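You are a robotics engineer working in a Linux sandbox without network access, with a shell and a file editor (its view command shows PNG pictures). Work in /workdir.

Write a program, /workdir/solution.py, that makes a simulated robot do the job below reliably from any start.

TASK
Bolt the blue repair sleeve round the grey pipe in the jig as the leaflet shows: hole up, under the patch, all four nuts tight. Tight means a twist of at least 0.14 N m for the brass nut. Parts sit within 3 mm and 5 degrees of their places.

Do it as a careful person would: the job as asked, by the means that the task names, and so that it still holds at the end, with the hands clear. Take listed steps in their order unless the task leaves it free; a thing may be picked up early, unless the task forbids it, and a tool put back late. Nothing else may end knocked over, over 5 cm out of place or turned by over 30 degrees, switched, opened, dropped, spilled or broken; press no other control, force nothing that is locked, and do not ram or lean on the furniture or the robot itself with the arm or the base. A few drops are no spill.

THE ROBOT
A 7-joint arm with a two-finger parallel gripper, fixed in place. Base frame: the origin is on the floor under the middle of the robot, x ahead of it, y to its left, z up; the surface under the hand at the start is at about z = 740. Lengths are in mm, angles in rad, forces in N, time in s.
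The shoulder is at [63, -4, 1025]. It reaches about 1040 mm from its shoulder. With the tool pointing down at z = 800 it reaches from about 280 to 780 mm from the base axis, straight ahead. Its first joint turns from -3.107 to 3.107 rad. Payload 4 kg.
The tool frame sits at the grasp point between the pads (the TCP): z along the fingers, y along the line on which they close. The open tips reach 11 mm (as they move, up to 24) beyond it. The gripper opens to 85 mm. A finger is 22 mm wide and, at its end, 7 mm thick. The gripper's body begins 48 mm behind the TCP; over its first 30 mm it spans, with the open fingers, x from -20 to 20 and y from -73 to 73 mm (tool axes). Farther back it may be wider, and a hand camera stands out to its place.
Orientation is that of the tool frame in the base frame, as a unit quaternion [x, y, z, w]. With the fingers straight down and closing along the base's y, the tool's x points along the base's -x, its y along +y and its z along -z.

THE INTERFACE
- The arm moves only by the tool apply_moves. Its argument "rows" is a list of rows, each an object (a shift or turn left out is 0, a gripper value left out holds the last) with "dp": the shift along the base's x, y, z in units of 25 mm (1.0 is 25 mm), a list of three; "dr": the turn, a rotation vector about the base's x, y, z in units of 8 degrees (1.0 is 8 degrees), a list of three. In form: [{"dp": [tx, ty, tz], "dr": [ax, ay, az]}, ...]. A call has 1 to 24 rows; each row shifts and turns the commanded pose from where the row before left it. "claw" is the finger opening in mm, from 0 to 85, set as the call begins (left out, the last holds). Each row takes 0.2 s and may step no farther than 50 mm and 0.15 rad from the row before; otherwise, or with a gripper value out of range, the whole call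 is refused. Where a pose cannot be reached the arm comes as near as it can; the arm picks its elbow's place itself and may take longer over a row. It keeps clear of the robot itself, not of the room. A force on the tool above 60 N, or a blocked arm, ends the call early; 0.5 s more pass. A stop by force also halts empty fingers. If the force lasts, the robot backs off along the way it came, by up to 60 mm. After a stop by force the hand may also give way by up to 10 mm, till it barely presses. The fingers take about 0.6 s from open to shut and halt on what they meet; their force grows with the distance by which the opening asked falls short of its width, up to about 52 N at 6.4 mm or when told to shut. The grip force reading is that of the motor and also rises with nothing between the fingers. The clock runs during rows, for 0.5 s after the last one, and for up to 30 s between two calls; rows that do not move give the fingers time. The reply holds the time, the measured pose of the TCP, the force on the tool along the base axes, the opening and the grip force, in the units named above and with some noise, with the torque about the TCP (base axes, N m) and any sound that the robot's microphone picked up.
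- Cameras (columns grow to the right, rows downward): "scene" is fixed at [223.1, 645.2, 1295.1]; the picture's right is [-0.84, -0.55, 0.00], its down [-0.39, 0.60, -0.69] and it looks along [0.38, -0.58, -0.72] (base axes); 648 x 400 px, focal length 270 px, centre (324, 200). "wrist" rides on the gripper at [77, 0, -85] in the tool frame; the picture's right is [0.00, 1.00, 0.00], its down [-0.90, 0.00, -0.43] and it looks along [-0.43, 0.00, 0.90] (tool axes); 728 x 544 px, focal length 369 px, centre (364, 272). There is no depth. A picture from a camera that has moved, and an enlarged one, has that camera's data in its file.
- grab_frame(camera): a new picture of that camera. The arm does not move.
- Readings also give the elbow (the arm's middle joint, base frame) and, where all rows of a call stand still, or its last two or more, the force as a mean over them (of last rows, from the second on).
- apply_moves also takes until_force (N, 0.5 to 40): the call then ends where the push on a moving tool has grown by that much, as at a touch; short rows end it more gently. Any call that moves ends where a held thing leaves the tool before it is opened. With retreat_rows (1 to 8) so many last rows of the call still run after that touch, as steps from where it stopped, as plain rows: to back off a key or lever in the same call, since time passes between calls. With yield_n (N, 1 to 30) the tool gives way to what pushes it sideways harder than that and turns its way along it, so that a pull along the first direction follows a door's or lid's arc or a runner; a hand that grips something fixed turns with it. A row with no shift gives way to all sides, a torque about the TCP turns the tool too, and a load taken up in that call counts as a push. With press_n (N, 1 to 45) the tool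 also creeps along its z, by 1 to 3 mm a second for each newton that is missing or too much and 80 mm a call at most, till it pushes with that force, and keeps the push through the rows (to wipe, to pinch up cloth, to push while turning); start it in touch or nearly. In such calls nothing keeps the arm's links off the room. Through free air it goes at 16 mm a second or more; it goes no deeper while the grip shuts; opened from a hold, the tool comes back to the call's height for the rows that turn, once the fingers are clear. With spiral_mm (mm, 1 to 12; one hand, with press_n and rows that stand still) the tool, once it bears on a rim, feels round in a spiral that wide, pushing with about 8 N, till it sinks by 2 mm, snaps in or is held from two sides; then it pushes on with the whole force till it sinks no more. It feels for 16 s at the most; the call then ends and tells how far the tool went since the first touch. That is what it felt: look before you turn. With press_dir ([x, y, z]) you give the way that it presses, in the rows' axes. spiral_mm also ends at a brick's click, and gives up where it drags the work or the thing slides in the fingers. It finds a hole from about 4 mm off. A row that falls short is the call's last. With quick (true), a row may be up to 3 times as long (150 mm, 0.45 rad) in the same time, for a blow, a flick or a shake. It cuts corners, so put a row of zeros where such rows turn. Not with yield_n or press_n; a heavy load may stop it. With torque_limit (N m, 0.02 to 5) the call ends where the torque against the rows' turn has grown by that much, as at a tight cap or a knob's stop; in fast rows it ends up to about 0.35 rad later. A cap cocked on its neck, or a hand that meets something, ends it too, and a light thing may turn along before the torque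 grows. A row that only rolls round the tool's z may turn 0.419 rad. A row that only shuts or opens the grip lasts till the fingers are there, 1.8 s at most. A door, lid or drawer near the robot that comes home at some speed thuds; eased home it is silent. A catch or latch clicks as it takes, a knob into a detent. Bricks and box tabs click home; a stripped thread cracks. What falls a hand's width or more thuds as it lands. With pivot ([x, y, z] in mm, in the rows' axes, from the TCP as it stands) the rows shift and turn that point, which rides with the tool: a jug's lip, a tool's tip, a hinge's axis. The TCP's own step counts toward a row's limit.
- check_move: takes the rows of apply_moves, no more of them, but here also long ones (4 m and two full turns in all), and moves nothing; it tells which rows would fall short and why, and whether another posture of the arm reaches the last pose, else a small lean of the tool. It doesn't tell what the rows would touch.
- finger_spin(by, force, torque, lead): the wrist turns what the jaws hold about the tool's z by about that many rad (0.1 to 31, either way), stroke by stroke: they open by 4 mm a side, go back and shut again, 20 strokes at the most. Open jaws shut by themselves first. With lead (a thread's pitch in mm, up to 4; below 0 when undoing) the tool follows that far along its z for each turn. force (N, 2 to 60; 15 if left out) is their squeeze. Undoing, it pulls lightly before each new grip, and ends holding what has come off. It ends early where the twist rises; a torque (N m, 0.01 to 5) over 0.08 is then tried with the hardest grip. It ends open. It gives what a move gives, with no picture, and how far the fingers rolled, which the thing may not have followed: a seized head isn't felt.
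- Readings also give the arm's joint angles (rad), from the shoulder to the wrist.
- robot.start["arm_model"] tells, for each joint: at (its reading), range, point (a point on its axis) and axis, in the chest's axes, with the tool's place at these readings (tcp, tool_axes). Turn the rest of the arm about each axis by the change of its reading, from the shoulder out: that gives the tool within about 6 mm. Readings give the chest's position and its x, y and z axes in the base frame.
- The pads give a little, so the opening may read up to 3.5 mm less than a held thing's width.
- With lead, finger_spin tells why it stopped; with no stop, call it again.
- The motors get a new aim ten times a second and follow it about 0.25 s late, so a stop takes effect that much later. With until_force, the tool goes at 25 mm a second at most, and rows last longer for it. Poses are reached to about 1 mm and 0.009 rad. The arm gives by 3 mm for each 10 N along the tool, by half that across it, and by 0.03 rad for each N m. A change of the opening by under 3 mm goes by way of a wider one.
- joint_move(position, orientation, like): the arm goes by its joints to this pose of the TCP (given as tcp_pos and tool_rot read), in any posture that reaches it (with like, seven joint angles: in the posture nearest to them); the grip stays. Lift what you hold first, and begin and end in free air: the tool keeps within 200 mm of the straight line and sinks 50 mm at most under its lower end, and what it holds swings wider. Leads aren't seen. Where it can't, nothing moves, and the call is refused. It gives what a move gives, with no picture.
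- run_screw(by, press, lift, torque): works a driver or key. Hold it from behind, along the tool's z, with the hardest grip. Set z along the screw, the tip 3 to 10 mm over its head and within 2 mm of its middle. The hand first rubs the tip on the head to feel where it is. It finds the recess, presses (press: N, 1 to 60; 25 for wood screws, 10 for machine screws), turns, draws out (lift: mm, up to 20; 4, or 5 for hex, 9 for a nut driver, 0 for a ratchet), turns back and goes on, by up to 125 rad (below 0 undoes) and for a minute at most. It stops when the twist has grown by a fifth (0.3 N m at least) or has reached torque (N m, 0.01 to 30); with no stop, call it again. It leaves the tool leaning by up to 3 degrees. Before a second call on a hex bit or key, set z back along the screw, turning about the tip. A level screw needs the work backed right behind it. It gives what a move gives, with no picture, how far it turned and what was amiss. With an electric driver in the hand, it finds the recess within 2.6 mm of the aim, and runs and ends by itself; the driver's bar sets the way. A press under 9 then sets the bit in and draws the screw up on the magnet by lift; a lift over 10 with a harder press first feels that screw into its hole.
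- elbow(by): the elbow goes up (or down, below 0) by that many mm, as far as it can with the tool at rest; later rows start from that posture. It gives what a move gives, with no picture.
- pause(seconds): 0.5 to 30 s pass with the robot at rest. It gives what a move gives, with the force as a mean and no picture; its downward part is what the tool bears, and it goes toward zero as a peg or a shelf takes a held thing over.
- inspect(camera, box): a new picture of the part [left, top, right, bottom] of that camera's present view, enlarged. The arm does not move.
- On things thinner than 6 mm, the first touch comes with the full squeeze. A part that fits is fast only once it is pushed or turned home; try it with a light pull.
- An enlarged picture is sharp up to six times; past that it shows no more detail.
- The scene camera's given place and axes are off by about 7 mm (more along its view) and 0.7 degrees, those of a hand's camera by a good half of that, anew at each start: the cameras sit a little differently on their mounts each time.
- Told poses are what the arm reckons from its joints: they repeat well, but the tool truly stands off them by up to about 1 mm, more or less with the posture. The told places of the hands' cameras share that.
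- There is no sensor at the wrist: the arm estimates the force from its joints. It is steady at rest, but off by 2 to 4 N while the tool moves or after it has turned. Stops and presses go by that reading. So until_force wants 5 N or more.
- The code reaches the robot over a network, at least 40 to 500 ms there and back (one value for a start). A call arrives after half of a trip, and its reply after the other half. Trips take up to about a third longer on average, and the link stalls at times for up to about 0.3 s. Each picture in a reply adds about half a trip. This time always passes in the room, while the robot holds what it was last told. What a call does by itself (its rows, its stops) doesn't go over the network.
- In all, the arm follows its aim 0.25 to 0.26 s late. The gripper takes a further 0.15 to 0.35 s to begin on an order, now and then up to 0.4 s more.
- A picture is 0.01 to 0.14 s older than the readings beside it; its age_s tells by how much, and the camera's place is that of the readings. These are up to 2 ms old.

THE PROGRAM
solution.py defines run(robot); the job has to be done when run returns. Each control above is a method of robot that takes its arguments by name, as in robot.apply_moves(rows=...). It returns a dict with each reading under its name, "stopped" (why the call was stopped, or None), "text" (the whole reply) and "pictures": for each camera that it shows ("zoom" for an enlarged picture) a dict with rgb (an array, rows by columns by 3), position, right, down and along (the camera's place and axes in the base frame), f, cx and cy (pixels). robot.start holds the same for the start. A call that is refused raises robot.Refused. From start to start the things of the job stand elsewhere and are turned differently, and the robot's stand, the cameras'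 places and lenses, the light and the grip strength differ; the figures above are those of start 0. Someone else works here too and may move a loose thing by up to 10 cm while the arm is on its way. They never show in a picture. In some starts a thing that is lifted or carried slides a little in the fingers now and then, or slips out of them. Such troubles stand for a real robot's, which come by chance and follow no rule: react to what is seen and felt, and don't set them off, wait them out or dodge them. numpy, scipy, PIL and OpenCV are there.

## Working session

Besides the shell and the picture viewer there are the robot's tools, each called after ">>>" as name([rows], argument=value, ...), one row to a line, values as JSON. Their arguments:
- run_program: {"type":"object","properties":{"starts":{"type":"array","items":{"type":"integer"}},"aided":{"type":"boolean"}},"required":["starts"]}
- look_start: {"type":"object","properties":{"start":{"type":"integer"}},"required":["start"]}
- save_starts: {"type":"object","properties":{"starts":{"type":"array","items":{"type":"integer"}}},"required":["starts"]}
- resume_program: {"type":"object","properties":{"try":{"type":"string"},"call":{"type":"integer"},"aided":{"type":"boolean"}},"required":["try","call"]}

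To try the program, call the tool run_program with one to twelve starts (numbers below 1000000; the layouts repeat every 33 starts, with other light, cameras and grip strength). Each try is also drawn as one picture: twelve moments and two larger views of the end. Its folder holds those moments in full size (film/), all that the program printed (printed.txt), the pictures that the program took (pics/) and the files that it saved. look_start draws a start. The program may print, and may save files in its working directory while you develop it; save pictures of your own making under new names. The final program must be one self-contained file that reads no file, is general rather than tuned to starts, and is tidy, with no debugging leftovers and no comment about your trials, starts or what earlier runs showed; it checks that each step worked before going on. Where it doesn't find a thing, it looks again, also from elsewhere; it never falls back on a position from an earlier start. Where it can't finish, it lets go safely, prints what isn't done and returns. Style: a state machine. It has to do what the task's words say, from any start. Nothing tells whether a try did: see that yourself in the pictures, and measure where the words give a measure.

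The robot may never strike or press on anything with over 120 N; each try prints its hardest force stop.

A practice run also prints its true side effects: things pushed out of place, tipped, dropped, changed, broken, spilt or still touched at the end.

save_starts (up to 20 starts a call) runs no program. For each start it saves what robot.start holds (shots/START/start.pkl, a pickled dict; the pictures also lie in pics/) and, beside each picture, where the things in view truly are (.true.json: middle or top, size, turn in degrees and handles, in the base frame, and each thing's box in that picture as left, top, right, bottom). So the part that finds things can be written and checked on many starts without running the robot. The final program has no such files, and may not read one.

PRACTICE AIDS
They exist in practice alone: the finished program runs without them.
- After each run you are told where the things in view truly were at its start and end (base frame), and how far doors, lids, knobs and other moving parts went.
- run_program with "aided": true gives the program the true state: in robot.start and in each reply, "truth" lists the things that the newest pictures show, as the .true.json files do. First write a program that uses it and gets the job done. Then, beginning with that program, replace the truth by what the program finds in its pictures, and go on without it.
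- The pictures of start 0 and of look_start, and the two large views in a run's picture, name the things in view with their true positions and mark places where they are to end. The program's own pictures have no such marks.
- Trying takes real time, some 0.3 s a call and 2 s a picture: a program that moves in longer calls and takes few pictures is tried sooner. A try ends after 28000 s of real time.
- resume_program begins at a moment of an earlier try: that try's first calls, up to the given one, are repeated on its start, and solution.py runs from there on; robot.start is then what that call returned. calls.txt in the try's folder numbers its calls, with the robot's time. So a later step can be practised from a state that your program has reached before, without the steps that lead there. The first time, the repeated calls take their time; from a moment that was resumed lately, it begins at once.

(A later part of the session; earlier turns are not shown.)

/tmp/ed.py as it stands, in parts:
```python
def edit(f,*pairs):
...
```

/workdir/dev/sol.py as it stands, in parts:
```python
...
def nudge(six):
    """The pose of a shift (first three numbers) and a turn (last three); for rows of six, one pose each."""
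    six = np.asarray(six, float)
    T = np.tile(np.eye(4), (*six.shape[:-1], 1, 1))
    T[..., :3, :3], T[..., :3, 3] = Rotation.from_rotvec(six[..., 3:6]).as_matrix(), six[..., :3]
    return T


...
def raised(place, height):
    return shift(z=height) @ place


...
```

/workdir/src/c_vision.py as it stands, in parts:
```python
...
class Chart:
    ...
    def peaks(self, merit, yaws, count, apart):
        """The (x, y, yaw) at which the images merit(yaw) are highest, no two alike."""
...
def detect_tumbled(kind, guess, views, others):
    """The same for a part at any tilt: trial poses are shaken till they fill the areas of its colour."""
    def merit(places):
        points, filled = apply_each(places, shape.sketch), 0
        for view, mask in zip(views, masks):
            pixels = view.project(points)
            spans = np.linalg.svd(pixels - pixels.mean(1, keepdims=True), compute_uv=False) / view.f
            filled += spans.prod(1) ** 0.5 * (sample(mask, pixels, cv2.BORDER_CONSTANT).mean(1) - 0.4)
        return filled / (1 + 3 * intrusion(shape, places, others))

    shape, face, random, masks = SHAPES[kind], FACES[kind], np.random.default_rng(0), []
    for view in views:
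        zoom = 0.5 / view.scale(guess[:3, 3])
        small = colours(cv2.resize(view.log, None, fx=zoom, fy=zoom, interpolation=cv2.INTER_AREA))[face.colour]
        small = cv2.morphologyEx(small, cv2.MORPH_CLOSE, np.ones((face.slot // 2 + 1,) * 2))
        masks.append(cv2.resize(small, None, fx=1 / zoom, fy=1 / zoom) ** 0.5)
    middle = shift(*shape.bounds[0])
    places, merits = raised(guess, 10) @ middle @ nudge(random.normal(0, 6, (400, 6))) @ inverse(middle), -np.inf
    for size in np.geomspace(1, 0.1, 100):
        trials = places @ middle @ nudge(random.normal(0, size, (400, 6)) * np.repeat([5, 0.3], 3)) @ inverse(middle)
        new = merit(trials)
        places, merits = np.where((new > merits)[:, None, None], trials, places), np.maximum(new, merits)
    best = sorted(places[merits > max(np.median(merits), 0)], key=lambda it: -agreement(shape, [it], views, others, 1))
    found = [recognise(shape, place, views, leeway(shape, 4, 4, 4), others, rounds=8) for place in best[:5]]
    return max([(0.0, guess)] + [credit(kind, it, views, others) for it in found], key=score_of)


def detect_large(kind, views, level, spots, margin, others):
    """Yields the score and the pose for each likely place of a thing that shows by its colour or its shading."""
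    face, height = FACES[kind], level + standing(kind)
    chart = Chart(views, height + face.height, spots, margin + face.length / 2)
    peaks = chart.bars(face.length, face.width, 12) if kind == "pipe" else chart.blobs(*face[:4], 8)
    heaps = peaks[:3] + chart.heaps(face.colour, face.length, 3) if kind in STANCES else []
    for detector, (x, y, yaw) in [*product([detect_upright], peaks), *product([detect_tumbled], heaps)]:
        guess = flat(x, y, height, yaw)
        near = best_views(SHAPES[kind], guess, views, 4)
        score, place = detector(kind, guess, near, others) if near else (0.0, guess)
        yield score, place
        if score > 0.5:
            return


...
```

```bash
cd /workdir; cat src/e_grips.py src/f_bench.py
```

```text
# ---------------------------------------------------------------- ways to grip the parts

# A pinch, in the part's frame: the tool's heading (at 0 the fingers close along y), the middle between the finger
# tips, the width there, how far the tool may lean about the closing line, and how unwelcome the pinch is.
# The tips go `press` deeper than planned, down to what the part lies on; they let it go `drop` over its seat (below 0
# they press it home). The middle is `over` from their lower corner, they lean about a point `pivot` up the fingers,
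# and `rolls` turn the pinch about x.
Pinch = namedtuple("Pinch", "heading tips width lean cost press drop over pivot rolls", defaults=(0, 0, 11, 4, (0,)))
PINCHES = {
    "lower shell": [*(Pinch(90, (0, y, 8), 59.6, 30, abs(y) / 4) for y in (0, -20, 20, -29, 29)),
                    *(Pinch(0, (x, 0, 25), 69, 30, 14) for x in (-17, 17))],
    "upper shell": [Pinch(0, (0, 0, 10), 76.3, 4, 0), Pinch(90, (0, 0, 14.7), 60, 20, 12),
                    *(Pinch(90, (0, y, 2), 60, 20, 10) for y in (-30.5, 30.5)),
                    *(Pinch(0, (x, 0, 10), 80.6, 30, 14) for x in (-17, 17))],
    "pipe": [Pinch(0, (x, 0, -5), 26.8, 20, cost, rolls=range(-45, 46, 5))
             for out, cost in ((53, 0), (48, 1), (59, 1), (65, 3), (0, 0), (24, 1)) for x in {-out, out}],
    "patch": [Pinch(90, (0, 0, 12), 56, 6, 0, drop=2), Pinch(90, (0, 0, 3.5), 56, 50, 10, pivot=20),
              *(Pinch(0, (x, 0, 3), 32, 30, 14 + abs(x) / 2, press=2, pivot=20) for x in (0, -4, 4, -9, 9, -16, 16))],
    "washer": [*(Pinch(heading, (0, 0, -3.5), 18.7, 12, 0, drop=3) for heading in range(0, 180, 15)),
               *(Pinch(heading, (0, 0, 0.8), 18.7, 0, 42 - 2 * over, press=4.5, drop=2, over=over)
                 for heading in range(0, 180, 15) for over in (11, 6.5))],
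    "nut": [Pinch(heading, (0, 0, -2.5), 13, 6, 0, drop=-3) for heading in (0, 60, 120)]}

# Pinches that will not seat a part, but get it out of a tight spot or tip it upright.
MAKESHIFTS = {
    "lower shell": [Pinch(90, (0, y, z), 59.6, 70, 40, rolls=(roll,))
                    for y in (-29, 29) for z, roll in ((8, 0), (-29, 180))],
    "upper shell": [Pinch(90, (0, y, z), 60, 70, 40, rolls=(roll,))
                    for y in (-30.5, 30.5) for z, roll in ((-5, 0), (-13, 180))],
    "pipe": [Pinch(0, (x, 0, -2.5), 26.8, 30, 30 + abs(x) / 4, rolls=range(-30, 31, 5)) for x in (0, -40, 40, -80, 80)],
    "patch": [Pinch(0, (x, 0, z), 32.5, 70, 40, rolls=(roll,)) for x in (-8, 8) for z, roll in ((-7, 0), (-9, 180))],
    "washer": [Pinch(heading, (0, 0, z), 18.7, lean, 50, press=press, over=over, pivot=0)
               for heading in range(0, 180, 15)
               for z, lean, press, over in ((0.8, 55, 4.5, 2.5), (-8, 60, 2, 11), (-13, 50, 2, 19))],
    "nut": [*(Pinch(heading, (0, 0, z), 15 if heading % 60 else 13, 45, 35 + 4 * z + heading % 60, press=2, over=over)
              for heading, z, over in product(range(0, 180, 30), (-4, -1, 2), (3, 11, 19))),
            *(Pinch(heading, (0, 0, z), width, lean, cost + 4 * z, press=2, over=over, rolls=(-90, 90))
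              for heading, width, lean, cost in ((90, 15, 55, 25), (0, 10, 30, 60))
              for z, over in product((-5.5, -1.5), (4, 8, 12, 18)))]}

# A grip: the tool's pose in the part's frame, and the opening with which the fingers go round the part.
Grip = namedtuple("Grip", "hold width opening cost press drop makeshift")


@lru_cache(maxsize=None)
def grips_of(kind, makeshift=False):
    """Every pinch, from both sides and at every lean; leaning fingers keep their lower corner at its height."""
    grips = []
    for pinch in (MAKESHIFTS if makeshift else PINCHES)[kind]:
        leans = [lean for lean in (0, 2, 4, 6, 9, 12, 16, *range(20, 71, 5)) if lean <= pinch.lean]
        for flip, side, lean, roll, room in product((0, 180), SIDES, leans, pinch.rolls, (8, 4.5)):
            over = pinch.over * np.cos(lean * DEG) - pinch.pivot * np.sin(lean * DEG)
            tips = (turn(roll * DEG * X) @ pointing((pinch.heading + flip) * DEG, place=pinch.tips)
                    @ shift(-side * over) @ turn(side * lean * DEG * Y) @ shift(side * 11))
            end_unseen = apply(inverse(tips), SHAPES[kind].wire)[:, 0].max() > 85
            cost = pinch.cost + 2 * lean + abs(wrap(roll, 180)) / 3 + 2 * (8 - room) + 6 * end_unseen
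            grips.append(Grip(tips @ shift(z=-tip_reach(pinch.width)), pinch.width,
                              min(pinch.width + room, FULLY_OPEN), cost, pinch.press, pinch.drop, makeshift))
    return grips


# ---------------------------------------------------------------- what is where

FAINT, LIKELY, SURE, CLEAR = 0.1, 0.25, 0.42, 0.55
WORKSPACE = [(340, -40), (820, 720)]


def sure(name):
    """The score at which a thing is taken to be there; the grey pipe hardly stands out from the bench."""
    return SURE - 0.04 * (name == "pipe")


class Bench:
    """Knows where things are, by looking at them, and takes the hand past them."""

    def __init__(self, arm):
        self.arm = arm
        self.level = 740.0
        self.places = {}
        self.missing = {}
        self.pegged = {}
        self.vain_searches = 0
        self.chart = None
        self.held = None
        self.in_hand = None

    def others(self, *names):
        return [(shape_of(name), place) for name, place in self.places.items() if name not in (*names, self.held)]

    def around(self, name, place=None):
        """The bench and the other things, or those of them that are near enough to a place to hide some of it."""
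        things = self.others(name, "backdrop")
        return [(BENCH, shift(z=self.level))] + [it for it in things if place is None or distance(place, it[1]) < 220]

    def note(self, name, place):
        """Notes a thing's place; what is on the pegs goes with them, and the backdrop stays behind every thing."""
        self.places[name] = upright(name, place)
        self.missing.pop(name, None)
        if name == "peg board":
            self.places.update({piece: place @ on_board for piece, on_board in self.pegged.items()})
        while "backdrop" in self.places and self.gap(name, "backdrop", 4) < 4:
            backdrop, along = self.places["backdrop"], wrap(yaw_of(place) - np.pi / 2, np.pi)
            if name == "pipe" and abs(along) < 15 * DEG:
                backdrop = about(place[:3, 3], (along - yaw_of(backdrop)) * Z) @ backdrop
            self.places["backdrop"] = backdrop @ shift(1)

    def gap(self, name, other, limit):
        return clearance(*([(shape_of(it), self.places[it])] for it in (name, other)), limit)

    def doubt(self, name, *whereabouts):
        """Forgets where a thing is; it will be sought at its last place, or at and between the given ones."""
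        if name in self.places:
            last = self.places.pop(name)
            self.missing[name] = whereabouts or [last]

    def travel(self, target, opening=None):
        """Takes the hand to the target: high when it is empty, slowly and not far up when it carries a part."""
        def clear(tool):
            load = [(shape_of(self.held), tool @ self.in_hand)] if self.held else []
            hand = hand_at(tool, max(opening or 0, self.arm.opening))
            return lowest(load) > self.level + 28 and clearance(hand + load, self.others(), 14) >= 14

        for height in range(60 if self.held else 150, 300, 10):
            way = self.arm.sweep(target, self.level + height, 26 if self.held else 38)
            if all(map(clear, way)):
                break
        steps = int(distance(way[-1], target) / (12 if self.held else 25)) + 1
        way += [raised(target, height) for height in np.linspace(way[-1][2, 3] - target[2, 3], 0, steps + 1)[1:]]
        self.arm.fly(map(self.arm.within_reach, way), **({} if opening is None else {"claw": float(opening)}))

    def home(self):
        """Goes up, and then by the joints to the usual posture, over the near corner of the bench."""
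        arm = self.arm
        start = arm.viewpoint(np.array([490, 60, self.level]), 70 * DEG, 380)
        arm.follow([raised(arm.aim, max(start[2, 3] - arm.aim[2, 3], 0))])
        arm.call("joint_move", position=start[:3, 3].tolist(), like=[0.1, 0.5, 0, 1.4, 0, 1.3, 1.2],
                 orientation=Rotation.from_matrix(start[:3, :3]).as_quat().tolist())

    def view(self, spot, roll, away, points=None):
        self.travel(self.arm.viewpoint(np.array(spot, float), roll * DEG, away), FULLY_OPEN)
        return self.arm.look(points)

    def sides(self):
        """Three rolls of the hand for looks from all round, the nearest first; others after each vain search."""
        return np.array([120, 0, -120]) * (1 if self.arm.roll() > 0 else -1) + wrap(35 * self.vain_searches, 105)

    def look_round(self, points):
        away = np.clip(1.1 * np.ptp(points, axis=0).max(), 250, 380)
        return [self.view((points.min(0) + points.max(0)) / 2, roll, away, points) for roll in self.sides()]

    def scan(self, roll):
        """Pictures of all the bench within reach, out along its near side and back along its far side."""
        near = [self.view((490, y, self.level), roll, 380) for y in (60, 250, 440, 630)]
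        return near + [self.view((680, y, self.level), roll - 170, 380) for y in (600, 430, 260, 90)]

    def detect(self, name, views, spots=WORKSPACE, margin=0, least=LIKELY):
        """The poses, best first, at which the views show the thing within the margin of the box round the spots."""
        detector = detect_large if name in FACES else detect_fallen
        found = detector(kind_of(name), views, self.level, spots, margin, self.around(name))
        poses = []
        for score, place in sorted(found, key=score_of, reverse=True):
            beyond = np.abs(place[:2, 3] - np.clip(place[:2, 3], *WORKSPACE)).max()
            if score > least and beyond < 60 and all(distance(place, other) > 6 for other in poses):
                poses.append(place)
        return poses

    def survey(self, roll):
        """Finds the jig, calibrates the camera on it, and notes what else the pictures show."""
        self.places, self.pegged = {}, {}
        views = self.scan(roll)
        self.arm.register(views)
        self.arm.mount.balance(views)
        views += self.settle_jig(views)
        for name in ("peg board", "wrench", "pipe rest"):
            for place in self.detect(name, views)[:1]:
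                self.note(name, place)
        for name in ("lower shell", "upper shell", "pipe", "patch"):
            any(self.examine(name, place) for place in self.detect(name, views)[:3])
        self.find("pipe")
        self.read_pegs(views)
        jig = self.places["jig"]
        back = max(apply(place, shape.wire)[:, 0].max() for shape, place in self.others("wrench"))
        self.places["backdrop"] = shift(max(jig[0, 3] + 120, back + 15), jig[1, 3], self.level)
        self.chart = Chart(views, self.level, [place[:3, 3] for _, place in self.others("backdrop")], 60)

    def settle_jig(self, views):
        """Notes the jig and the bench's level; gives the close views that this took."""
        for jig in self.detect("jig", views, least=FAINT)[:1]:
            jig = calibrate(jig, best_views(SHAPES["jig"], jig, views, 4))
            pocket, close = apply(jig, list(product((-37, 37), (-29, 29), [14]))), []
            for roll in self.sides():
                close += [self.view(jig[:3, 3] + 15 * Z, roll, 235), self.arm.look(pocket)]
            jig = calibrate(jig, close)
            if agreement(SHAPES["jig"], [jig], close)[0] > LIKELY:
                self.level, self.places["jig"] = jig[2, 3], jig
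                return close[::2]
        raise Trouble("the jig is not to be seen")

    def read_pegs(self, views):
        """Notes which row of pegs bears the washers, and which the nuts."""
        board = self.find("peg board")
        near = best_views(SHAPES["peg board"], board, views, 4)

        def row(names, side):
            return {name: flat(x, 20 * side, PEG_SHOULDER + standing(name), np.pi / 2) for name, x in zip(names, PEGS)}

        def washers_in(side):
            return sum(agreement(SHAPES["washer"], [board @ peg], near)[0] for peg in row(WASHERS, side).values())

        side = max(SIDES, key=washers_in)
        self.pegged = {**row(WASHERS, side), **row(NUTS, -side)}
        self.note("peg board", board)

    def close_up(self, name, place):
        return self.arm.look(apply(place, shape_of(name).wire))

    def confirm(self, name, guess, spread):
        """Whether a close look from here shows the thing near the guess; if so, its place is noted."""
        views, others = [self.close_up(name, guess)], self.around(name, guess)
        score, place = credit(kind_of(name), recognise(shape_of(name), guess, views, spread, others), views, others)
        if score > sure(name):
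            self.note(name, place)
        return score > sure(name)

    def verify(self, name, guess, spread):
        """Confirms a thing, or else finds out where it is."""
        if not self.confirm(name, guess, spread):
            self.doubt(name)
            self.find(name)

    def hidden(self, name, place):
        """Whether other things would hide much of a thing at that place from here."""
        eye = (self.arm.tool @ self.arm.mount.pose)[:3, 3]
        return np.mean(sight(eye, apply(place, shape_of(name).wire), self.around(name, place)) < 1) > 0.4

    def examine(self, name, guess):
        """Confirms a thing with close looks from three sides, which also tell its height and how it lies."""
        kind, shape, others = kind_of(name), shape_of(name), self.around(name, guess)
        views = self.look_round(apply(guess, shape.wire))
        across, up = (7, 9) if name in PARTS else (7, 0.2) if name in FACES else (4, 4)
        found = [credit(kind, locate(shape, guess, views, others, across, up), views, others)]
        if score_of(found[0]) < CLEAR and kind in STANCES:
            found += detect_fallen(kind, views, self.level, [guess[:3, 3]], 15, others)
            found += [detect_tumbled(kind, guess, views, others)] if name in PARTS else []
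            closer = recognise(shape, max(found, key=score_of)[1], views, leeway(shape, 3, 3, 3), others, rounds=8)
            found.append(credit(kind, (closer[0] - 0.03, closer[1]), views, others))
        score, place = max(found, key=score_of)
        if score > sure(name):
            self.note(name, place)
        return score > sure(name)

    def onto_stud(self, goal):
        """A goal on a stud, shifted to where that stud shows from here: the sleeve has play in its pocket."""
        stud = shift(*goal[:2, 3], self.level + PLATE_TOP)
        view = self.arm.look(apply(stud, [STUD_TOP * Z]))
        others = self.around("lower shell", goal) + [(shape_of(self.held), view.hand @ self.in_hand)]
        spread = np.array([2.5, 2.5, 0, 0, 0, 0])
        score, place = fit(STUD, home_in(STUD, stud, [view], spread, others), [view], spread / 3, others)
        return shift(*(place - stud)[:2, 3]) @ goal if score > SURE else goal

    def find(self, name):
        """The place of a thing; if that is not known, it is sought where it was last, round there, and all over."""
        if name in self.places:
            return self.places[name]
        if name in self.pegged:
            self.doubt("peg board")
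            self.find("peg board")
            if distance(self.places[name], self.missing[name][0]) > 3:
                return self.places[name]
            del self.places[name], self.pegged[name]
        for guess in self.guesses(name):
            if self.examine(name, guess):
                return self.places[name]
        self.vain_searches += 1
        raise Stuck(f"the {name} is not to be found")

    def guesses(self, name):
        """Yields ever more far-fetched places for a missing thing, taking new pictures as needed."""
        def search(spots, margin, least):
            corners = [(*spot + s * margin * way, self.level + 10) for spot, s, way in product(spots, SIDES, np.eye(2))]
            return self.detect(name, self.look_round(np.array(corners)), spots, margin, least)[:3]

        def as_before(place):
            turned = whereabouts and abs(wrap(yaw_of(place) - yaw_of(whereabouts[0]))) > np.pi / 2
            return place @ turn(np.pi * Z) if turned else place

        whereabouts = self.missing.get(name, [])
        spots = [place[:2, 3] for place in whereabouts]
        yield from whereabouts[:1]
        if name in FACES:
            yield from map(as_before, search(spots, 130, FAINT) if spots else [])
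            yield from map(as_before, self.detect(name, self.scan(40), least=FAINT)[:3])
        else:
            way = np.linspace(spots[0], spots[-1], 5)
            squares = np.unique(np.clip(way[1] + list(product(range(-260, 261, 130), repeat=2)), *WORKSPACE), axis=0)
            for square in sorted(squares, key=lambda spot: np.linalg.norm(way - spot, axis=1).mean())[:13]:
                yield from search([square], 75, SURE - 0.1)

    def bare_places(self, name):
        """Poses in which a part would lie on bare bench, with room round it and within easy reach."""
        length, width = 2 * shape_of(name).bounds[1][:2] + 30
        bare = self.chart.mean(bareness)
        awkward = ramp(np.abs(np.linalg.norm((self.chart.points - self.arm.shoulder)[..., :2], axis=2) - 520), 70, 270)

        def merit(yaw):
            return self.chart.under(bare, length, width, yaw) - awkward / 2

        peaks = self.chart.peaks(merit, np.arange(0, 180, 15) * DEG, 12, (15, 15, 50 * DEG))
        places = [flat(x, y, self.level + standing(name), yaw) for x, y, yaw in peaks]
        return [place for place in places if clearance([(shape_of(name), place)], self.others(name), 6) >= 6]
```

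```bash
cd /workdir; cat src/g_hand.py
```

```text
# ---------------------------------------------------------------- picking and placing

APPROACH = 55.0

# How far over its seat a part is clear of all that stands round it.
RISE = {"lower shell": 12, "pipe": 18, "patch": 31, "upper shell": 35, "washer": 14, "nut": 5}


class Hand:
    """Takes parts and puts them down."""

    def __init__(self, bench):
        self.bench, self.arm = bench, bench.arm
        self.grip = None
        self.origin = None
        self.blocked = []

    @property
    def gripping(self):
        return self.arm.reading["gripper_force"] > 6 and self.arm.opening > 1.5

    def failures(self, tool):
        """How often the fingers have been in vain at about that pose."""
        return sum(distance(tool, bad) < 14 and abs(tool[:3, 1] @ bad[:3, 1]) > 0.95 for bad in self.blocked)

    def room(self, tool, opening, others):
        """The room that the hand has at a pose and on its way to it, up to 3 mm; below 0 if it cannot be there."""
        if -tool[2, 2] < np.cos(57 * DEG) or not self.arm.reaches(tool):
            return -1.0
        room = 3.0 if lowest(hand_at(tool, opening)) > self.bench.level else -1.0
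        way = [(tool @ shift(z=-back), opening) for back in (0, 15, 35)]
        way += [(raised(tool @ shift(z=-APPROACH), up), min(opening + 20, FULLY_OPEN)) for up in (0, 45)]
        for stage in way:
            if room > 0:
                room = clearance(hand_at(*stage), others, room)
        return room

    def plan(self, name, goals, grips):
        """The best of the grips on a part, and the one of goals(grip) to take it to; None if no grip will do."""
        arm, place, others = self.arm, self.bench.places[name], self.bench.others(name)
        roll, rooms, options, tried = arm.roll(), {}, [], set()

        def room(tool, opening):
            key = (*tool.round(2).flat, opening)
            if key not in rooms:
                rooms[key] = self.room(tool, opening, others)
            return rooms[key]

        for grip in grips:
            tool = place @ grip.hold
            if tool[2, 2] > -0.5:
                continue
            cost = grip.cost + abs(arm.roll(tool) - roll) + 30 * self.failures(tool)
            options += [(cost + extra, needed, grip, tool) for needed, extra in ((3.0, 0), (1.5, 10), (0.4, 30))]
        for _, needed, grip, tool in sorted(options, key=score_of):
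            if room(tool, grip.opening) >= needed and id(grip) not in tried:
                tried.add(id(grip))
                if self.room(tool, grip.opening, [(shape_of(name), place)]) < 0.4:
                    continue
                for goal in sorted(goals(grip), key=lambda goal: abs(arm.roll(goal @ grip.hold) - arm.roll(tool))):
                    if room(raised(goal, max(grip.drop, 0)) @ grip.hold, grip.opening) > 0.2:
                        return grip, goal
        return None

    def rake(self, name):
        """Draws a part out of a tight spot, pressing on its top with the shut fingers; tells whether they got at it."""
        def gap(way, up, limit):
            return clearance([(shape, shift(*way + up * Z) @ place)], others, limit)

        arm, bench, random = self.arm, self.bench, np.random.default_rng(len(self.blocked))
        shape, place, others = shape_of(name), bench.places[name], bench.others(name)
        points = apply(place, shape.wire)
        top = points[points[:, 2] > points[:, 2].max() - 1.5]
        ways = [way for way in (apply(turn(yaw * DEG * Z), 22 * X) for yaw in range(0, 360, 15))
                if all(gap(share * way, 2, 1) > 0 for share in (0.3, 0.6, 1))]
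        ways.sort(key=lambda way: way @ unit(place[:3, 3] - arm.shoulder) / 4 - gap(way, 12, 12) - gap(way, 30, 30))
        for daring in np.linspace(0, 3, 1500 if ways else 0).clip(0, 1):
            way = ways[int(len(ways) * daring * random.random() ** 3)]
            spot = top.mean(0) + daring * (random.choice(top) - top.mean(0))
            x, y, *lean = daring * random.uniform(-1, 1, 5) * [8.5, 4, 0.12, 0.12, 0]
            tool = pointing(random.uniform(-np.pi, np.pi), lean, spot) @ shift(x, y, -tip_reach(0))
            tool = arm.within_reach(shift(*-way) @ arm.within_reach(shift(*way) @ tool, spot + way), spot)
            if not self.failures(tool) and all(self.room(shift(*k * way) @ tool, 0, others) > 0.3 for k in (0, 1)):
                self.blocked.append(tool)
                bench.travel(arm.within_reach(tool @ shift(z=-APPROACH)), 0)
                arm.feel(tool @ shift(z=4), 6)
                arm.move(*(shift(*k * way - 3 * Z) @ arm.tool for k in (0, 1)), step=4)
                self.let_go()
                bench.doubt(name, shift(*way) @ place, place)
                return True
        return False

    def reach_for(self, name, planner):
        """Brings the open fingers round a part, by a plan that is made anew after each look; gives the goal."""
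        arm, bench = self.arm, self.bench
        seen = False
        for _ in range(8):
            place, plan = bench.find(name), planner()
            misses = sum(distance(place, tool) < 40 for tool in self.blocked)
            if (plan is None or plan[0].makeshift and misses % 3 == 2) and self.rake(name):
                continue
            if plan is None:
                raise Stuck(f"no grip on the {name} is free")
            self.grip, goal = plan
            tool = place @ self.grip.hold
            above = arm.within_reach(tool @ shift(z=-APPROACH))
            if seen and distance(arm.aim, above) < 15 and np.linalg.norm(turn_between(arm.aim, above)) < 0.3:
                arm.fly([above, arm.within_reach(tool @ shift(z=10 - APPROACH))], claw=self.grip.opening)
                arm.feel(raised(tool, -self.grip.press), 10)
                if distance(arm.tool, tool) > 2.5 + self.grip.press / 2:
                    self.blocked.append(tool)
                    raise Trouble(f"the fingers met something on their way to the {name}")
                return goal
            bench.travel(above, min(self.grip.opening + 20, FULLY_OPEN))
            seen = bench.confirm(name, place, leeway(shape_of(name), 4, 0.15 + 4 * np.hypot(*place[:2, 2])))
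            seen = seen or bench.hidden(name, place)
            if not seen:
                bench.doubt(name)
        raise Trouble(f"the {name} is not where it was seen")

    def check_hold(self):
        """Looks how the part sits in the fingers, as it may have slid; gives its pose."""
        bench, name = self.bench, self.bench.held
        if not self.gripping:
            raise Trouble(f"the {name} has left the fingers")
        shape, view = shape_of(name), bench.close_up(name, self.arm.tool @ bench.in_hand)
        guess, tips = view.hand @ bench.in_hand, view.hand @ shift(z=tip_reach(self.arm.opening) - 4)
        others = bench.around(name, guess)
        score, place = fit(shape, guess, [view], (1, 1, 0.05, 0.003, 0.003, 0.02), others, tips)
        for spread in ((3, 1, 3, 0.02, 0.1, 0.05), (10, 1, 8, 0.02, 0.4, 0.05)):
            slid = recognise(shape, guess, [view], spread, others, tips, rounds=7)
            if min(slid[0], agreement(shape, [place, slid[1]], [view], others)[1]) > score + 0.08:
                score, place = slid
        if score < sure(name) - 0.08:
            if self.grip.makeshift or bench.hidden(name, guess):
                return guess
            raise Trouble(f"the {name} does not sit well in the fingers")
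        bench.in_hand = inverse(view.hand) @ place
        return place

    def take(self, name):
        """Closes the fingers, which brings the part midway between them."""
        arm, bench = self.arm, self.bench
        arm.claw(self.grip.width - 8)
        if not -4 < arm.opening - self.grip.width < 1.5:
            self.blocked.append(arm.tool)
            raise Trouble(f"the fingers did not close on the {name}")
        self.origin = bench.places[name]
        before = inverse(arm.tool) @ self.origin
        bench.held, bench.in_hand = name, shift(y=-(before @ self.grip.hold)[1, 3]) @ before
        bench.pegged.pop(name, None)

    def tool_for(self, place, height):
        """The tool pose that holds the part that high over a place."""
        return raised(place, height) @ inverse(self.bench.in_hand)

    def lift(self):
        """Lifts the part straight up, or out of a tight spot the way that the fingers came."""
        back = self.arm.within_reach(raised(self.arm.aim @ shift(z=-30), 2))
        self.arm.move(back if self.grip.makeshift else raised(self.arm.aim, 16), step=8)

    def carry(self, goal):
        """Brings the held part well over the goal, and gives the height from which it is to be lowered with care."""
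        height = max(RISE[kind_of(self.bench.held)], self.grip.drop + 5)
        self.bench.travel(self.arm.within_reach(self.tool_for(goal, height + 16)))
        return height

    def put(self, goal):
        """Carries the held part to the goal and lowers it; if it catches, tries again a little to each side."""
        arm, bench, name = self.arm, self.bench, self.bench.held
        self.lift()
        self.check_hold()
        height = self.carry(goal)
        if name not in PARTS and sideways(goal, bench.places["jig"]) < 40:
            goal = bench.onto_stud(goal)
        for aside in ((0, 0), (0, 0), (1.3, 0), (-1.3, 0), (0, 1.3), (0, -1.3)):
            self.check_hold()
            arm.move(arm.within_reach(self.tool_for(shift(*aside) @ goal, height)), step=6)
            arm.feel(self.tool_for(shift(*aside) @ goal, self.grip.drop), 8)
            if self.grip.makeshift:
                return
            part = self.check_hold()
            over = part[2, 3] - goal[2, 3]
            if sideways(part, goal) < (1.4 if name in NUTS else 2.5) and over < 2 + max(self.grip.drop, 0):
                return
            arm.fly([raised(arm.aim, max(height - over, 5))], step=8)
        raise Trouble(f"the {name} does not go down into its place")

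    def twist(self, goal):
        """Turns the held part where it lies; for a long turn it is lifted a little."""
        twist = turn_between(goal, self.arm.aim @ self.bench.in_hand)
        angle = np.linalg.norm(twist)
        stages = [about(goal[:3, 3], share * twist) @ goal for share in np.linspace(1, 0, 3 + int(angle / 0.13))]
        self.arm.move(*(self.tool_for(stage, 8 * ramp(angle, 12 * DEG, 30 * DEG)) for stage in stages),
                      step=8, torque_limit=1.5)
        self.arm.feel(self.tool_for(goal, 0), 8)

    def let_go(self):
        """Opens the fingers and backs them out."""
        arm, bench = self.arm, self.bench
        if bench.held:
            bench.note(bench.held, arm.tool @ bench.in_hand)
        bench.held = None
        if self.gripping:
            arm.claw(max(arm.opening + 4.5, self.grip.opening))
        if arm.aim[2, 3] < bench.level + 150:
            arm.fly([arm.within_reach(arm.aim @ shift(z=-back)) for back in (20, APPROACH)], step=15)

    def release(self, goal):
        """Lets the part go and sees where it stays; one that is set down tipped may topple."""
        bench, name = self.bench, self.bench.held
        self.let_go()
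        goal = upright(name, goal)
        if goal[2, 2] > 0.99:
            bench.verify(name, goal, leeway(shape_of(name), 3, 0.3, 1.5 if name == "patch" else 0.2))
        else:
            bench.doubt(name)

    def transfer(self, name, planner, mover):
        goal = self.reach_for(name, planner)
        self.take(name)
        mover(goal)
        self.release(goal)

    def empty(self):
        """After trouble: sets down what the fingers still hold, where it came from or else where it is."""
        arm, bench, name = self.arm, self.bench, self.bench.held
        origin, self.origin = self.origin, None
        if name and not self.gripping:
            bench.doubt(name, bench.places[name], arm.tool)
            bench.held = None
            arm.claw(self.grip.opening)
        elif name and origin is not None:
            if sideways(arm.tool @ bench.in_hand, origin) > 4:
                self.lift()
                self.carry(raised(origin, 10))
            arm.feel(raised(arm.aim, origin[2, 3] - (arm.aim @ bench.in_hand)[2, 3] - 2), 8)
        elif name:
            arm.feel(raised(arm.aim, bench.level - arm.aim[2, 3]), 8)
        self.let_go()
```

```bash
cd /workdir; cat src/h_job.py
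```

```text
# ---------------------------------------------------------------- the job

PITCH = 1.25
THREAD = STUD_TOP - AXIS_HEIGHT - BOSS_TOP - WASHER_HEIGHT
SNUG, TIGHT = 0.06, 0.25
PATIENCE = 12

# By how many degrees a part may be tipped when it is put aside, best first: for small parts, and for the others.
TIPS = [(0, 180), (-30, 30, -150, 150), (-90, 90)], [(0,), (0, -30, 30), (-90, 90), (180,)]


def turned(place, step):
    """The pose turned about its z by every multiple of `step` degrees."""
    return [place @ turn(yaw * DEG * Z) for yaw in range(0, 360, step)]


def unroll(name, grip):
    """The turn that sets a part under the fingers that hold it: the pipe may be put down at any roll."""
    return turn(np.arctan2(-grip.hold[1, 2], -grip.hold[2, 2]) * X * (name == "pipe"))


class Job:
    """The state machine: each state is a method that does one step, checks it and gives the next state."""

    def __init__(self, robot):
        self.arm = Arm(robot)
        self.bench = Bench(self.arm)
        self.hand = Hand(self.bench)
        self.mishaps = (Trouble, robot.Refused)
        self.troubles = Counter()
        self.untried = list(NUTS)
        self.trued = 0.0

    def run(self):
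        state = self.survey
        while state:
            try:
                state = state()
            except self.mishaps as trouble:
                print(f"{state.__name__}: {trouble}")
                self.troubles[self.at_work()] += 4 if isinstance(trouble, Stuck) else 1
                state = self.recover if self.troubles[self.at_work()] < PATIENCE else self.give_up

    # ---- what is done and what is left

    def seat(self, name):
        """The pose of a part in the finished sleeve."""
        if name == "lower shell":
            return self.bench.places["jig"] @ shift(z=PLATE_TOP)
        lower = self.bench.places["lower shell"]
        axis = flat(*lower[:2, 3], self.bench.level + PLATE_TOP + AXIS_HEIGHT, yaw_of(lower))
        if name in PARTS:
            return axis
        return axis @ shift(*STUDS[int(name[-1]) - 1], BOSS_TOP + WASHER_HEIGHT * (name in NUTS) + standing(name))

    def seated(self, name):
        if name not in self.bench.places:
            return False
        off = inverse(self.seat(name)) @ self.bench.places[name]
        if name not in PARTS:
            return np.linalg.norm(off[:2, 3]) < 5 and abs(off[2, 3]) < 2.2
        return np.linalg.norm(off[:3, 3]) < 2.5 and max(angle_between(off[:3, 2], Z), abs(off[1, 0])) < 3.5 * DEG

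    def left(self):
        """The parts that are still to be fitted, in their order."""
        return list(dropwhile(self.seated, PARTS + WASHERS + NUTS))

    def at_work(self):
        return (*self.left(), *self.untried, None)[0]

    # ---- plans

    def seating(self, name):
        """A plan that takes a part to its seat; a washer may go on tilted, where the arm reaches no farther."""
        def goals(grip):
            for seat in turned(self.seat(name), 180 if name in PARTS else 15):
                if name in WASHERS and grip.press:
                    seat = self.arm.within_reach(seat @ grip.hold, seat[:3, 3]) @ inverse(grip.hold)
                yield seat @ unroll(name, grip)

        return self.hand.plan(name, goals, grips_of(kind_of(name)))

    def parking(self, name):
        """A plan that puts a part aside, out of the way or to be gripped anew, and as near upright as it can."""
        def goals(grip):
            for tip in tips:
                stance = resting(name, tip * DEG * (Y if name == "patch" else X)) @ unroll(name, grip)
                if (stance @ grip.hold)[2, 2] < -0.5:
                    fall = max(1 - lowest(hand_at(stance @ grip.hold, grip.width)), 0)
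                    if fall < (1 if abs(tip) == 90 else 12):
                        yield from (spot @ raised(stance, fall - standing(name)) for spot in spots)

        bench, kind = self.bench, kind_of(name)
        grips = [grip._replace(drop=0, cost=grip.cost + 70 * np.sum(lean_of(bench.places[name] @ grip.hold) ** 2))
                 for grip in grips_of(kind) + grips_of(kind, makeshift=True)]
        places = bench.bare_places(name)[:4]
        if name == "pipe" and "pipe rest" in bench.places:
            places = [bench.places["pipe rest"] @ shift(x, 0, REST_HEIGHT) for x in (-20, 20)] + places
        for tips, place in product(TIPS[name in PARTS], places):
            spots = turned(place, 180 if name in PARTS and tips == (0,) else 15)
            plan = self.hand.plan(name, goals, grips)
            if plan:
                return plan
        return None

    def rolling(self, seat, wanted):
        """A plan that rolls the seated pipe by as much of the wanted angle as one grip allows."""
        ends = [grip for grip in grips_of("pipe") if abs(grip.hold[0, 2]) < 0.01
                and grip.hold[0, 3] * grip.hold[0, 0] < -40]
        for step in np.unique(np.minimum(abs(wanted), np.arange(80, 0, -10) * DEG))[::-1] * np.sign(wanted):
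            grips = [grip._replace(cost=grip.cost + 10 * angle_between((turn(step * X) @ grip.hold)[:3, 2], -Z))
                     for grip in ends]
            plan = self.hand.plan("pipe", lambda grip: [seat @ turn(step * X)], grips)
            if plan:
                return plan
        return None

    def spinning(self, name, places):
        """A plan that holds a nut as squarely as it can at one of the places."""
        return self.hand.plan(name, lambda grip: places, [it._replace(cost=5 * it.cost) for it in grips_of("nut")])

    # ---- steps that several states share

    def install(self, name):
        """Puts a part in its seat, by way of a bare place if no one grip serves for both taking and seating it."""
        for _ in range(6):
            self.bench.find(name)
            if self.seated(name):
                return
            self.hand.transfer(name, lambda: self.seating(name) or self.parking(name), self.hand.put)
        raise Trouble(f"the {name} is not in its seat")

    def over_pipe(self, *alongs):
        """Looks down on the seated pipe; gives its seat, and how to read its wall at each of those ways along it."""
        def lookout(seat):
            return arm.within_reach(seat @ pointing(0, place=(-48, 0, 75)))

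        arm, bench = self.arm, self.bench
        seat = min(turned(self.seat("pipe"), 180), key=lambda seat: abs(arm.roll(lookout(seat))))
        others, stretches = bench.around("pipe", seat), []
        bench.travel(lookout(seat), 60)
        if not bench.confirm("pipe", seat, leeway(SHAPES["pipe"], 3)):
            raise Trouble("the pipe is not in its seat")
        for along in alongs:
            view = arm.look(apply(seat @ shift(along), list(product((-14, 14), (-14, 14), (0, 14)))))
            pipe = fit(SHAPES["pipe"], bench.places["pipe"], [view], (0, 1, 0.1, 0, 0, 0.005), others)[1]
            stretches.append((pipe @ shift(along), view, others))
        return seat, stretches

    def start_nut(self, name):
        """Brings a nut onto its stud, unless it is there, and leaves the fingers round it."""
        bench, hand, top = self.bench, self.hand, raised(self.seat(name), THREAD)

        def on_stud():
            return sideways(bench.places[name], top) < 4 and bench.places[name][2, 3] < top[2, 3] + 1

        def planner():
            if on_stud():
                return self.spinning(name, [bench.places[name]])
            return self.spinning(name, turned(top, 15)) or self.parking(name)

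        for _ in range(6):
            goal = hand.reach_for(name, planner)
            if on_stud():
                return
            hand.take(name)
            hand.put(goal)
            if distance(goal, top) < 1 and abs(bench.in_hand[0, 3]) < 1.5 and abs(bench.in_hand[2, 2]) > 0.99:
                bench.note(name, self.arm.tool @ bench.in_hand)
                bench.held = None
                return
            hand.release(goal)
        raise Trouble(f"the {name} cannot be brought to its stud")

    def screw(self, name, torque):
        """Turns a nut down onto its washer, until it takes that torque."""
        self.start_nut(name)
        arm, bench = self.arm, self.bench
        for _ in range(6):
            reply = arm.call("finger_spin", by=31, force=20, lead=PITCH, torque=torque)
            turns = reply["fingers rolled"] / (2 * np.pi)
            height = max(bench.places[name][2, 3] - PITCH * turns, self.seat(name)[2, 3])
            tips = apply(arm.tool, tip_reach(self.hand.grip.width) * Z)
            if not bench.confirm(name, flat(*tips[:2], height, heading_of(arm.tool)), (3, 3, 3, 0, 0, 0.5)):
                raise Trouble(f"the {name} is not on its stud")
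            if "twist" in (reply["stopped"] or ""):
                if not self.seated(name):
                    raise Trouble(f"the {name} binds above its washer")
                self.hand.let_go()
                return
            arm.move(shift(*(bench.places[name][:3, 3] - 2.5 * Z - tips)) @ arm.aim)
        raise Trouble(f"the {name} does not come tight")

    # ---- the states

    def survey(self):
        self.bench.home()
        self.bench.survey(70 + 4 * sum(self.troubles.values()) % 50)
        return self.clear_jig

    def clear_jig(self):
        """Puts aside the parts that lie on the jig before their turn; a stray patch would hide the hole."""
        bench, space = self.bench, Shape()
        space.box((-78, 78), (-45, 45), (PLATE_TOP, 80), 0)
        for name in reversed(PARTS):
            if name in bench.missing:
                bench.find(name)
        early = [name for k, name in enumerate(self.left()) if name in bench.places and (k or name == "patch")]
        for name in sorted(set(early) & set(PARTS), key=lambda name: -bench.places[name][2, 3]):
            if clearance([(shape_of(name), bench.places[name])], [(space, bench.places["jig"])], 1) < 0:
                self.hand.transfer(name, lambda: self.parking(name), self.hand.put)
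        return self.lower_shell

    def lower_shell(self):
        self.install("lower shell")
        return self.pipe

    def pipe(self):
        self.install("pipe")
        return self.patch if self.seated("patch") else self.hole_up

    def hole_up(self):
        """Rolls the pipe, always the same way, until the hole shows, and then until it is on top."""
        for _ in range(18):
            seat, [stretch] = self.over_pipe(0)
            roll = hole_roll(*stretch)
            if roll is not None and abs(roll) < 2.5 * DEG and distance(self.bench.places["pipe"], seat) < 2:
                return self.patch
            wanted = -np.pi * np.sign(seat[1, 0]) if roll is None else -roll
            self.hand.transfer("pipe", lambda: self.rolling(seat, wanted), self.hand.twist)
        raise Stuck("the hole does not come up")

    def patch(self):
        self.install("patch")
        self.bench.verify("lower shell", self.bench.places["lower shell"], leeway(SHAPES["lower shell"], 1))
        return self.upper_shell if self.seated("lower shell") else self.clear_jig

    def upper_shell(self):
        self.install("upper shell")
        return self.washers

    def washers(self):
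        for name in WASHERS:
            self.install(name)
        return self.nuts

    def nuts(self):
        for name in NUTS:
            if not self.seated(name):
                self.screw(name, SNUG)
        return self.tighten

    def tighten(self):
        """Tightens the nuts, crosswise."""
        while self.untried:
            self.screw(self.untried[0], TIGHT)
            self.untried.pop(0)
        return self.true_up

    def true_up(self):
        """Turning the nuts can roll the pipe a little; its seam tells how far the hidden hole is from the top."""
        for _ in range(3):
            seat, stretches = self.over_pipe(-41, 41)
            roll = seam_roll(stretches) or 0.0
            wanted = np.clip(self.trued - roll, -10 * DEG, 10 * DEG) - self.trued
            if abs(wanted) < 3.2 * DEG and distance(self.bench.places["pipe"], seat) < 2:
                break
            self.hand.transfer("pipe", lambda: self.rolling(seat, wanted), self.hand.twist)
            self.trued += wanted
        return self.finish

    def finish(self):
        """Sees from all round that the bolted sleeve still sits in the jig, which leaves the hand high over it."""
        self.bench.doubt("upper shell")
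        self.install("upper shell")
        print("The sleeve is bolted on.")

    def recover(self):
        """Empties the hand, and doubts the part at work and the loose one under it, which it may have knocked."""
        name = self.at_work()
        self.hand.empty()
        if self.bench.chart is None:
            return self.survey
        if self.arm.joints[5] < 0:
            self.bench.home()
        self.bench.doubt(name)
        if name not in PARTS:
            return self.washers
        if name in PARTS[1:] and sideways(self.bench.find(name), self.seat(name)) > 50:
            self.bench.doubt(PARTS[PARTS.index(name) - 1])
        return self.clear_jig

    def give_up(self):
        for _ in range(3):
            with suppress(*self.mishaps):
                self.hand.empty()
                break
        print("Not done:", ", ".join([f"fitting the {name}" for name in self.left()]
                                     + [f"tightening the {name}" for name in self.untried]) or "the last checks")


def run(robot):
    Job(robot).run()
```

```bash
cd /workdir/dev; export OMP_NUM_THREADS=1 OPENBLAS_NUM_THREADS=1
python3 - <<'E'
from ed import edit
edit('c_vision.py','heaps = peaks[:3] + chart.heaps','heaps = peaks + chart.heaps','raised(guess, 10) @ middle @ nudge(random.normal(0, 6, (400, 6)))','raised(guess, 15) @ middle @ nudge(random.normal(0, 8, (400, 6)))')
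E
cd ..; ./build.sh; cd dev
(timeout 560 python3 t_wide.py 015_start198 015_start203 015_start205 014_start176 > /tmp/w1.txt 2>&1 &) ; timeout 560 python3 t_wide.py 015_start208 015_start200 015_start201; cat /tmp/w1.txt
```

```text
208 92 lower shell 0.55 -> 0.55 d=2 t10; 0.31 d=2 t12; 0.22 d=15 t0; [9] 28 s
208 189 patch 0.61, 0.29 -> 0.54 d=2 t170; 0.50 d=5 t149; 0.44 d=18 t60; [171] 82 s
200 96 lower shell 0.59 -> 0.59 d=1 t17; 0.19 d=10 t0; 0.16 d=133 t0; [17] 16 s
200 205 patch 0.39, 0.28 -> 0.64 d=1 t1; 0.02 d=52 t0; 0.00 d=43 t0; [0] 66 s
200 240 upper shell 0.6 -> 0.60 d=1 t10; 0.36 d=7 t0; 0.26 d=6 t0; [10] 14 s
201 88 lower shell 0.54 -> 0.54 d=3 t8; 0.19 d=14 t0; 0.11 d=14 t0; [7] 16 s
201 272 upper shell 0.16, 0.14 -> 0.57 d=2 t0; 0.15 d=66 t0; 0.14 d=66 t0; [0] 21 s
198 91 lower shell 0.21, 0.11 -> 0.38 d=1 t103; 0.35 d=2 t102; 0.26 d=111 t178; [104] 136 s
203 90 lower shell 0.63 -> 0.63 d=1 t0; 0.31 d=10 t0; 0.18 d=11 t0; [0] 17 s
203 178 patch 0.52, 0.39 -> 0.64 d=2 t21; 0.00 d=51 t0; -0.00 d=50 t0; [19] 14 s
205 95 lower shell 0.61 -> 0.62 d=2 t0; 0.19 d=17 t0; 0.13 d=18 t0; [0] 18 s
205 225 patch 0.6, 0.29, -> 0.49 d=470 t69; 0.44 d=463 t99; 0.44 d=463 t99; [0] 56 s
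```

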